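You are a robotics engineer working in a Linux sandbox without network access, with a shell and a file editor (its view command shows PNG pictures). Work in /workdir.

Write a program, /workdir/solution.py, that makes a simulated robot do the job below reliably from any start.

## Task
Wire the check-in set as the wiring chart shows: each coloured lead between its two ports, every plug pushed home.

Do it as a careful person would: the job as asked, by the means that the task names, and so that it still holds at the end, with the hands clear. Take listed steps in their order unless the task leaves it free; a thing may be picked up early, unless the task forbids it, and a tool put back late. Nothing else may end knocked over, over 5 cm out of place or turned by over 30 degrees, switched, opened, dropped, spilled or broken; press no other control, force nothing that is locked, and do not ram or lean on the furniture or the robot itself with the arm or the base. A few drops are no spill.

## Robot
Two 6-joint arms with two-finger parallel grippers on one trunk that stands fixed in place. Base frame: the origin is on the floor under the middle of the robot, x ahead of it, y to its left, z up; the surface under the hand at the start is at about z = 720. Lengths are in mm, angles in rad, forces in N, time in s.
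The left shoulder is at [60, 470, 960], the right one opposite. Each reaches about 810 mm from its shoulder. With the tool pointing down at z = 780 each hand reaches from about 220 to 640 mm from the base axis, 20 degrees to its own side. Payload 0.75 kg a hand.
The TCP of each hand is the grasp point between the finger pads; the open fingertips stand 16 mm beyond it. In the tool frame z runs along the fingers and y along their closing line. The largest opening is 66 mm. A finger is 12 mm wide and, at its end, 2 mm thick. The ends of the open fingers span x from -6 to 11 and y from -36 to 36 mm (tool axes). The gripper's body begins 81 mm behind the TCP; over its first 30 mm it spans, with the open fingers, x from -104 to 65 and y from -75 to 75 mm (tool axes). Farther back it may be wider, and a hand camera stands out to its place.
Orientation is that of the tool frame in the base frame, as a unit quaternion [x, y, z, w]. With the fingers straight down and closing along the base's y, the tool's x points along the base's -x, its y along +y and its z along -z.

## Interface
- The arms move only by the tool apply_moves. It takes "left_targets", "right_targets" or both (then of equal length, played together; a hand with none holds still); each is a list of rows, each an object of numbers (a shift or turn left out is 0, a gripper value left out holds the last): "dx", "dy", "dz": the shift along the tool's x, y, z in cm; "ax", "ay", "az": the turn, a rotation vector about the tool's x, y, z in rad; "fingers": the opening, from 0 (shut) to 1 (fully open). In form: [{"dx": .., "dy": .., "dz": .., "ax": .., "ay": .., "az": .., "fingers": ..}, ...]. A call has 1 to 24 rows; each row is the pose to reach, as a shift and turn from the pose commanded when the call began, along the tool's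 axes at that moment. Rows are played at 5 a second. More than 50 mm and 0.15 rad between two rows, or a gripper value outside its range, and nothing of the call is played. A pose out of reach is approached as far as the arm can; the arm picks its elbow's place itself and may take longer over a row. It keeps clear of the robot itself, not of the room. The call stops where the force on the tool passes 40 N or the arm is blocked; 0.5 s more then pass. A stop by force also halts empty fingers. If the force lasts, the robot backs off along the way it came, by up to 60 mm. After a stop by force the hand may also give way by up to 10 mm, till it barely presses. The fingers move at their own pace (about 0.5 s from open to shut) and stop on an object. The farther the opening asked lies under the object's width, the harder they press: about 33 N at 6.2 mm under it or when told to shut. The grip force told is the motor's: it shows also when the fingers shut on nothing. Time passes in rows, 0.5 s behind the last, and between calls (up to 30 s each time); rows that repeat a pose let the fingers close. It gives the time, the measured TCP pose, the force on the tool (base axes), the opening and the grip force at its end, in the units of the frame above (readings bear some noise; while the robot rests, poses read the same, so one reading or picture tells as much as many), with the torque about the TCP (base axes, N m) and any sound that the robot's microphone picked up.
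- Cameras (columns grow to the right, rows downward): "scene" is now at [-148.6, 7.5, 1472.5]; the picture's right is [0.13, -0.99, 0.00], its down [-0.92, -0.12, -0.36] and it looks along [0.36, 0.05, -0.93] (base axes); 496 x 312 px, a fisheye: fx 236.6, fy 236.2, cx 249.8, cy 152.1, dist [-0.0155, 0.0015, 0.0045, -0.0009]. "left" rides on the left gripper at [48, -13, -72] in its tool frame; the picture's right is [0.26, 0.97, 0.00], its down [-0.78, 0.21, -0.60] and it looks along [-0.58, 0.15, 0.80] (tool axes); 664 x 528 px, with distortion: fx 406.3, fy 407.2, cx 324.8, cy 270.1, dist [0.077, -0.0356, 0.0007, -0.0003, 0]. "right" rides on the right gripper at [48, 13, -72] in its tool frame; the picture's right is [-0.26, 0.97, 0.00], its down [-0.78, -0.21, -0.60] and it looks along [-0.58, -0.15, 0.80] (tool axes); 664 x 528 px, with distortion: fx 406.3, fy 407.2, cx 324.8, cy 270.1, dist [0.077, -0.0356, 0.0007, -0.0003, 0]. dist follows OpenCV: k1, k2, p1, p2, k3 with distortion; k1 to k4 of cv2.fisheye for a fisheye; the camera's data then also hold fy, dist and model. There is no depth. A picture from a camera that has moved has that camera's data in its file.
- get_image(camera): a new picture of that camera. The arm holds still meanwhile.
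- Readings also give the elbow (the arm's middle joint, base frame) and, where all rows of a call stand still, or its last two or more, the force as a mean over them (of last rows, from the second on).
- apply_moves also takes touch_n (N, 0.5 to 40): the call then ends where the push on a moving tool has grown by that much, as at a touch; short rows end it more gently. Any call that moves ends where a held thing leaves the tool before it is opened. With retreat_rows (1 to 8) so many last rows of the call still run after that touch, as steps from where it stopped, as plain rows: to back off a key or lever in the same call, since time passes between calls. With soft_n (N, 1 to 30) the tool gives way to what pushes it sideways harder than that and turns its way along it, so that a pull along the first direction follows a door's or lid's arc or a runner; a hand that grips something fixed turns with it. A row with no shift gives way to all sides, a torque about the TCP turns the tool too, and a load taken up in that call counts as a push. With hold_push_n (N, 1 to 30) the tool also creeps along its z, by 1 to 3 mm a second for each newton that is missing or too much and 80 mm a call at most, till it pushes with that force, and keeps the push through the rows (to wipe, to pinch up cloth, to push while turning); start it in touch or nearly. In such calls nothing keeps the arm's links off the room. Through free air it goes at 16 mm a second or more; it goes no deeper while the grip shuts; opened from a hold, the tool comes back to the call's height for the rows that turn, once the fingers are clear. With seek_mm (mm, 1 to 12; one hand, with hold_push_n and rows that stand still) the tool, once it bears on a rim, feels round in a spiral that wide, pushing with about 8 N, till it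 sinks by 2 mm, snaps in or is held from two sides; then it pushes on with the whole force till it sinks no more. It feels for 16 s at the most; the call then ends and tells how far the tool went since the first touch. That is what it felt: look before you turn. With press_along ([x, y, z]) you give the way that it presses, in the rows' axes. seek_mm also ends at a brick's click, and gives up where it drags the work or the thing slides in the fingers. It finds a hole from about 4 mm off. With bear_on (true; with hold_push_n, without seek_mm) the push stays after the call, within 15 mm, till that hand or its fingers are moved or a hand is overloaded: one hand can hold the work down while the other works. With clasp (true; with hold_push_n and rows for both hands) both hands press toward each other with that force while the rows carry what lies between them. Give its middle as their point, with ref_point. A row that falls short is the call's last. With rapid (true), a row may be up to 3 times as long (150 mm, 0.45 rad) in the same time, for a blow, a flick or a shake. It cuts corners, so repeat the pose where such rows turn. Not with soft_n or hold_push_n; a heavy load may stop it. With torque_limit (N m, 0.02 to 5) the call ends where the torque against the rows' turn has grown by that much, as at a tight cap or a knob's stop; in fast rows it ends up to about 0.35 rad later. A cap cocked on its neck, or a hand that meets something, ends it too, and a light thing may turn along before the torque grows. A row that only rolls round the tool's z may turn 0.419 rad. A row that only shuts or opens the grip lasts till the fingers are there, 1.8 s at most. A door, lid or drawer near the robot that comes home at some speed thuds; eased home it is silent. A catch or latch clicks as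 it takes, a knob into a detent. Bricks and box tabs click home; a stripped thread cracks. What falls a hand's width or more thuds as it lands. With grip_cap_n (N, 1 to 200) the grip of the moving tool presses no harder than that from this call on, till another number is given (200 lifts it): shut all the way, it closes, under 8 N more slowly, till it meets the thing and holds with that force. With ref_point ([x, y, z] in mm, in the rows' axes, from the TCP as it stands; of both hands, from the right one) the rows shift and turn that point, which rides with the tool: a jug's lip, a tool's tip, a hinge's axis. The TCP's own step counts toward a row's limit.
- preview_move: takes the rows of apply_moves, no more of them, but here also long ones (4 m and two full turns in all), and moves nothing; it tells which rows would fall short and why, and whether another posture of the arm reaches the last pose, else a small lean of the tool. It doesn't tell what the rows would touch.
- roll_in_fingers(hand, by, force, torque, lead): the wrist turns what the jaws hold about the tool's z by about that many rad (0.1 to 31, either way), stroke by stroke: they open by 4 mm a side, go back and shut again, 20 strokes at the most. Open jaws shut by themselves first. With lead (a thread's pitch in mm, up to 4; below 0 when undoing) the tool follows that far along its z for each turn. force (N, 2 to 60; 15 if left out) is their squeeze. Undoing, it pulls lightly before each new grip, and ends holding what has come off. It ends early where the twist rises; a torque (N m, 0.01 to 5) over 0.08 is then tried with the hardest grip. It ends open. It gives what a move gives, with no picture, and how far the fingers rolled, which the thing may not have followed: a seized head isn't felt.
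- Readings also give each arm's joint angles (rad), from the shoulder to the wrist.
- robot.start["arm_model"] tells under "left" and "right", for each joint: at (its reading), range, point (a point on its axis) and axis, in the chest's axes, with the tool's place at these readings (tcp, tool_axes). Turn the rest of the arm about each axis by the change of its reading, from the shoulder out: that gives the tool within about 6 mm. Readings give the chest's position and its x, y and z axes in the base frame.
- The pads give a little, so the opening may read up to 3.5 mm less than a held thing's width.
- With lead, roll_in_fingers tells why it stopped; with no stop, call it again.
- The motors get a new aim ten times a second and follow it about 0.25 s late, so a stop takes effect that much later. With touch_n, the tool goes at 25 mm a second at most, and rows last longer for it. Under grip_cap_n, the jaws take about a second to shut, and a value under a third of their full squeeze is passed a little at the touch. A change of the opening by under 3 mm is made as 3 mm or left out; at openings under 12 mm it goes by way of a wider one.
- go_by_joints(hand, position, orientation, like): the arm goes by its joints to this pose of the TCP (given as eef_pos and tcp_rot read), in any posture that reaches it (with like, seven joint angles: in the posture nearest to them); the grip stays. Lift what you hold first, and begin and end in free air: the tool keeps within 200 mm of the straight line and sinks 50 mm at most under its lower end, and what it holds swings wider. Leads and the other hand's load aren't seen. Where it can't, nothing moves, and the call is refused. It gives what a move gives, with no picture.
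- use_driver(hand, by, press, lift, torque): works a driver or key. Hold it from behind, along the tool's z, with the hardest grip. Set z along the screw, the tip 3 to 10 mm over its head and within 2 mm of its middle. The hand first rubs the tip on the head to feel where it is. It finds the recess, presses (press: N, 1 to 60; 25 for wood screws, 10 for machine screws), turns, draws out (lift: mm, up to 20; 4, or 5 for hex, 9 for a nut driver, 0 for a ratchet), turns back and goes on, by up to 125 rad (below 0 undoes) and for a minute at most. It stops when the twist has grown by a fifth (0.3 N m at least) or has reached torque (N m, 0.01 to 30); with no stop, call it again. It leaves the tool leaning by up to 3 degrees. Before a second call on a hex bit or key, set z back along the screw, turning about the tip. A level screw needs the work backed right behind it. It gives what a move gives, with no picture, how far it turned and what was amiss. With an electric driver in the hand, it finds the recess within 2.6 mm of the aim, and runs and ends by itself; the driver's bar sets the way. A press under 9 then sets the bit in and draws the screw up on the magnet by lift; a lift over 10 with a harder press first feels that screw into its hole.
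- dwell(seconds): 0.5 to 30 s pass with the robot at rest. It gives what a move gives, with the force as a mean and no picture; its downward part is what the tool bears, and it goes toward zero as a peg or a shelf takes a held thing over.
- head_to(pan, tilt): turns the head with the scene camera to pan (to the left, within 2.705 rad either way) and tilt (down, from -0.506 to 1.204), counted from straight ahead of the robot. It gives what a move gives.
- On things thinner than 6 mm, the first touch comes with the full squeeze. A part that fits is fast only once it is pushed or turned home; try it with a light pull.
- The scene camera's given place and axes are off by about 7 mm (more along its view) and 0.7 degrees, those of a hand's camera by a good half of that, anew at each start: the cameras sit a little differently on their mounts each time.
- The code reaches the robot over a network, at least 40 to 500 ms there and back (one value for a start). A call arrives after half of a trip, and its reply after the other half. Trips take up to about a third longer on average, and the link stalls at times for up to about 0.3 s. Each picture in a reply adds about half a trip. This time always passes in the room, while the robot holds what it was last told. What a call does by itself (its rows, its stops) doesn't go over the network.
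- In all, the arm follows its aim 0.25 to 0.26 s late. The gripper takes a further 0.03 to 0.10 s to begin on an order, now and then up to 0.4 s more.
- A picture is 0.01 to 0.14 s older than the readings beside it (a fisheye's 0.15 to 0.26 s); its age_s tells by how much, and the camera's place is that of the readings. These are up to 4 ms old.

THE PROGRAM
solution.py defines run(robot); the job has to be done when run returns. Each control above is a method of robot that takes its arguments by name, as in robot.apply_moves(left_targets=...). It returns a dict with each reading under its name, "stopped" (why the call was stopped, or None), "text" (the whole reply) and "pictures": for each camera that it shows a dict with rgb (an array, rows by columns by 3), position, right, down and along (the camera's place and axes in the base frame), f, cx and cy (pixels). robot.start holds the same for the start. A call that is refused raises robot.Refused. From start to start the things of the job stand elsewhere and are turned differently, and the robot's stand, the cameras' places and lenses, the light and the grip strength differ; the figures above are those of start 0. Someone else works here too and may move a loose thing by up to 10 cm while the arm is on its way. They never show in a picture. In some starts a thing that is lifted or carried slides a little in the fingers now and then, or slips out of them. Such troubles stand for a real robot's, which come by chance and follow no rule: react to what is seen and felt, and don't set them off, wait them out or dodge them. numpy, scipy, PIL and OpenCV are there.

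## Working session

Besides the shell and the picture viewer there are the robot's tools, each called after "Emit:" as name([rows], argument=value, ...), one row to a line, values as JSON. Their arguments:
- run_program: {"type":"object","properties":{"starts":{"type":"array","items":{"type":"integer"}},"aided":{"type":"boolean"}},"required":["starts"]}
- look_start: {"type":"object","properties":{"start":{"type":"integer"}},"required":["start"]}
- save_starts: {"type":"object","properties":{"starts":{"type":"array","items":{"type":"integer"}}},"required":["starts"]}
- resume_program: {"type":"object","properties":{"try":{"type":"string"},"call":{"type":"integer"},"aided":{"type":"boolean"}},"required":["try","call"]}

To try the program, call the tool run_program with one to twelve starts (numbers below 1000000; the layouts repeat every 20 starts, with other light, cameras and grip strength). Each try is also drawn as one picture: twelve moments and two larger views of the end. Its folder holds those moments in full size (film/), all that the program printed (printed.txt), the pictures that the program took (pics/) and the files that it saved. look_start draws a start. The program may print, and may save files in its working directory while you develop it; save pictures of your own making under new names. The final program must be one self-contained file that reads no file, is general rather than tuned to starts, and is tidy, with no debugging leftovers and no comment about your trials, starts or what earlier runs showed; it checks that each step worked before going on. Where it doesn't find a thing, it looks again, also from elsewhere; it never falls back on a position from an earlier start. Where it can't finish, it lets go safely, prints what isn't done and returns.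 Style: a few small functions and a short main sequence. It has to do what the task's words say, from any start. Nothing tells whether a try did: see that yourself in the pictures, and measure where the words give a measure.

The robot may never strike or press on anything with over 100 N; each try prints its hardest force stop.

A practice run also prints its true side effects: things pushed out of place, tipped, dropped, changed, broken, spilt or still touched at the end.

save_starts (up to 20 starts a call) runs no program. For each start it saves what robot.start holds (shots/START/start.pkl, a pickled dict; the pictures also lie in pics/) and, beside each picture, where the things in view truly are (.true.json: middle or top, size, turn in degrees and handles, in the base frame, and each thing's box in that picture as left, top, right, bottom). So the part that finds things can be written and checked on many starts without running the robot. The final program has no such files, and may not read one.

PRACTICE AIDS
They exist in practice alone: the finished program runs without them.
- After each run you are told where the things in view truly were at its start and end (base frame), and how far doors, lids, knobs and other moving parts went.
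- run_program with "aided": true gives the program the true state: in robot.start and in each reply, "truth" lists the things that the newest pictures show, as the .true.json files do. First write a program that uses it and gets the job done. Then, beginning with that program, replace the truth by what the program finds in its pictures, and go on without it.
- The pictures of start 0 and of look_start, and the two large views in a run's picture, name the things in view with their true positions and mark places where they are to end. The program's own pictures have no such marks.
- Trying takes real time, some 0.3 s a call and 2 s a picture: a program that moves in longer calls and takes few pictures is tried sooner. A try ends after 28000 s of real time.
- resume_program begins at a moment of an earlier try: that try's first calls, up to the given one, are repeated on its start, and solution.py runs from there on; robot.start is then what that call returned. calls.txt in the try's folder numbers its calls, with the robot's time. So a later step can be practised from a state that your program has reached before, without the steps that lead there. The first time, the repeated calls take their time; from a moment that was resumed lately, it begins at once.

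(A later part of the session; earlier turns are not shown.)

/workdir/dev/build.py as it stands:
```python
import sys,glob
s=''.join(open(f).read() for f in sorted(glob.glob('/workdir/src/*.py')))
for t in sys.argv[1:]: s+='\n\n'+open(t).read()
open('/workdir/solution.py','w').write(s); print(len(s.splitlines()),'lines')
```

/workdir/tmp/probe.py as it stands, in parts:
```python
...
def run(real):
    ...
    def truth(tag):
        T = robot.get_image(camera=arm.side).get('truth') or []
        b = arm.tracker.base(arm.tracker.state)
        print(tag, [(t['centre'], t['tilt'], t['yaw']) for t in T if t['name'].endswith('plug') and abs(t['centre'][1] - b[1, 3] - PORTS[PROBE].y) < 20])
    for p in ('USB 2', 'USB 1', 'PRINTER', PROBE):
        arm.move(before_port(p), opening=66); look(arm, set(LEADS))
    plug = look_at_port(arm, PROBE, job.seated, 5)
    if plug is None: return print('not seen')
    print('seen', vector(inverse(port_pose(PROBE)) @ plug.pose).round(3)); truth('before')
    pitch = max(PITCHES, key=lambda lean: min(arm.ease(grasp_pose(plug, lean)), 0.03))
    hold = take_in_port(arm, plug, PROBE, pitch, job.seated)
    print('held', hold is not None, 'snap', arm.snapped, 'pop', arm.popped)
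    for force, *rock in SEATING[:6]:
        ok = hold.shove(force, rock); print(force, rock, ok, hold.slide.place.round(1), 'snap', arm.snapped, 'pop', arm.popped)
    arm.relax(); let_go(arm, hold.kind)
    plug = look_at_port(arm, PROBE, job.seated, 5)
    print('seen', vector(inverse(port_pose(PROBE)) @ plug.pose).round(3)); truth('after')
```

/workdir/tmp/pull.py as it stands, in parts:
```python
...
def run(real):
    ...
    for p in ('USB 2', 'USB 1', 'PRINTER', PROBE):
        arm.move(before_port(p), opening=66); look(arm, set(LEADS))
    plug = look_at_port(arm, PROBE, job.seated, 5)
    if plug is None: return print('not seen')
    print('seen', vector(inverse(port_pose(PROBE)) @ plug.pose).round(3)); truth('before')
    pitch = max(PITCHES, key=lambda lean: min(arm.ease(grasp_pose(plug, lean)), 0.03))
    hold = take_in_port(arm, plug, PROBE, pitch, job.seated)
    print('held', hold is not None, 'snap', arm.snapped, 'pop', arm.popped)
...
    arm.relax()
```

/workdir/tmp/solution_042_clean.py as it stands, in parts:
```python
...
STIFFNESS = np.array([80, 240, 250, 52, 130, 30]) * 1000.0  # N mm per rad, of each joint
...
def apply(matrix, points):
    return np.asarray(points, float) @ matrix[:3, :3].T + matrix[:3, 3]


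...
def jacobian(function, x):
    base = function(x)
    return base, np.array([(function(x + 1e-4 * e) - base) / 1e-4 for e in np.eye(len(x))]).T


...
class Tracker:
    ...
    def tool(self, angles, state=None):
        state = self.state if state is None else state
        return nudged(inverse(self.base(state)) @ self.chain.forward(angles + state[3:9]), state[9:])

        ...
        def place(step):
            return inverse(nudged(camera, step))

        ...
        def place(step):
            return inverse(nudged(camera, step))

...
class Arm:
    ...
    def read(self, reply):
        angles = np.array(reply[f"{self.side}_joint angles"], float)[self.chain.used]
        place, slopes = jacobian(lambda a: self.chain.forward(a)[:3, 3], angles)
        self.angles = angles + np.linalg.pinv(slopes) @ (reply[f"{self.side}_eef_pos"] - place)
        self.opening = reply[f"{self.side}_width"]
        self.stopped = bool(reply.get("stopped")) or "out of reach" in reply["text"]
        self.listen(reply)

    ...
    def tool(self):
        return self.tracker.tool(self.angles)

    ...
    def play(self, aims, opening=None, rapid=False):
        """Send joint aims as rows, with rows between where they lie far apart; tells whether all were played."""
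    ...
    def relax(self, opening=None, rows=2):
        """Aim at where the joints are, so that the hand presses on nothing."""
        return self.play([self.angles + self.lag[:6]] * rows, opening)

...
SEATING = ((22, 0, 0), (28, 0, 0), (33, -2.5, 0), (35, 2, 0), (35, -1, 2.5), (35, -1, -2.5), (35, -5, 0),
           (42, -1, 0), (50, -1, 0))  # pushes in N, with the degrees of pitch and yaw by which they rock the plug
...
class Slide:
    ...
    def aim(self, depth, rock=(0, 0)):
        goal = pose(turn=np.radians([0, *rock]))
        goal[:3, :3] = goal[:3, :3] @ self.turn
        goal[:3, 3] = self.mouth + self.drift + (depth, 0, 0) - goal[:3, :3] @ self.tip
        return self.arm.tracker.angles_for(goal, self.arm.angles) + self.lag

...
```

```bash
cd /workdir && python3 - <<'E'
s=open('tmp/probe.py').read()
i=s.index("    for force, *rock in SEATING[:6]:")
s=s[:i]+'''    slide = hold.slide
    for force in (3, 5, 8, 12, 16, 22, 30, 38):
        slopes = jacobian(lambda a: apply(arm.tracker.tool(a), slide.tip), arm.angles)[1]
        rest = slide.aim(slide.place[0]); strain = slopes.T @ (-force, 0, 0.2 * force) / STIFFNESS
        arm.play([rest + share * strain for share in (0.5, 1, 1, 1, 0)], rapid=True)
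        print('pull', force, slide.place.round(1), 'snap', arm.snapped, 'pop', arm.popped); truth(' ')
        if arm.popped or slide.place[0] < -3: break
    arm.relax()
'''
open('tmp/pull.py','w').write(s)
E
grep -n "PROBE =\|arms\[" tmp/pull.py; python3 dev/build.py tmp/pull.py
```

```text
1:PROBE = "KEY WRITER"
12:    arm = job.use(job.arms[0])
1590 lines
```

Emit:
resume_program(try="048_start314", call=690, aided=true)

```text
start 314: the program ran to its end; ended at 984 s after 52 calls; force stops 1, the hardest at 40 N; side effects: checkin orange lead a is still touched; picture: runs/051_start314/film.png
truly, at the start (base frame, mm): green lead middle [300.0, 64.0, 723.0]; green plug middle [365.0, 173.0, 725.0], turned -64.0 degrees; green plug middle [429.0, 57.0, 725.0], turned -60.0 degrees; orange lead middle [292.0, -83.0, 724.0]; orange plug middle [391.0, -6.0, 725.0], turned -81.0 degrees; orange plug middle [412.0, -127.0, 725.0], turned -85.0 degrees; blue lead middle [280.0, -109.0, 723.0]; blue plug middle [406.0, -68.0, 727.0], turned -99.0 degrees; blue plug middle [375.0, -196.0, 727.0], turned -102.0 degrees; red lead middle [271.0, -316.0, 723.0]; red plug middle [394.0, -277.0, 726.0], turned -103.0 degrees; red plug middle [365.0, -405.0, 726.0], turned -103.0 degrees; short rail middle [325.0, 397.0, 728.0], turned 0.0 degrees; short rail middle [325.0, 443.0, 728.0], turned 0.0 degrees; wiring chart middle [744.0, -3.0, 853.0], turned -97.0 degrees
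truly, at the end (base frame, mm): green lead middle [363.0, 142.0, 740.0]; green plug middle [466.0, 238.0, 761.0], turned -90.0 degrees; orange lead middle [355.0, 64.0, 738.0]; orange plug middle [459.0, 134.0, 757.0], turned -90.0 degrees; blue lead middle [359.0, -173.0, 740.0]; blue plug middle [469.0, -240.0, 761.0], turned -90.0 degrees; red lead middle [364.0, -247.0, 743.0]; red plug middle [466.0, -142.0, 761.0], turned -90.0 degrees; red plug middle [466.0, -354.0, 761.0], turned -91.0 degrees; short rail middle [325.0, 397.0, 728.0], turned 0.0 degrees; wiring chart middle [744.0, -3.0, 853.0], turned -97.0 degrees; short rail middle [325.0, 443.0, 728.0], turned 0.0 degrees; long rail middle [380.0, 489.0, 728.0], turned 0.0 degrees; long rail middle [380.0, 535.0, 728.0], turned 0.0 degrees
calibration 0.83 open plates 0 False
calibration 0.83 open plates 0 False
calibration 0.83 open plates 2 False
calibration 0.83 open plates 0 False
calibration 0.83 open plates 1 False
matched 62
matched 81
seen [-1.078  0.331  0.452  0.006 -0.03  -0.009]
before [([465.0, 128.0, 760.0], 92, -91.0)]
held True snap False pop False
pull 3 [ 4.9 -0.   0.1] snap False pop False
  [([465.0, 128.0, 761.0], 92, -90.0)]
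pull 5 [ 4.9 -0.1  0.2] snap False pop False
  [([465.0, 128.0, 760.0], 92, -91.0)]
pull 8 [ 4.9 -0.1  0.1] snap False pop False
  [([465.0, 128.0, 760.0], 92, -90.0)]
pull 12 [ 4.9 -0.1  0.1] snap False pop False
  [([465.0, 128.0, 760.0], 92, -90.0)]
pull 16 [ 4.8 -0.1  0.2] snap False pop False
  [([465.0, 128.0, 760.0], 92, -90.0)]
pull 22 [ 4.4 -0.2  0.3] snap False pop False
  [([465.0, 128.0, 761.0], 92, -90.0)]
pull 30 [-1.2  6.1 -4.1] snap False pop True
  [([459.0, 134.0, 757.0], 91, -90.0)]
```

```bash
cd /workdir && python3 dev/build.py && md5sum solution.py runs/048_start314/solution.py
```

```text
1547 lines
dbc672e5a37fed11680c9a00de7198a4  solution.py
dbc672e5a37fed11680c9a00de7198a4  runs/048_start314/solution.py
```

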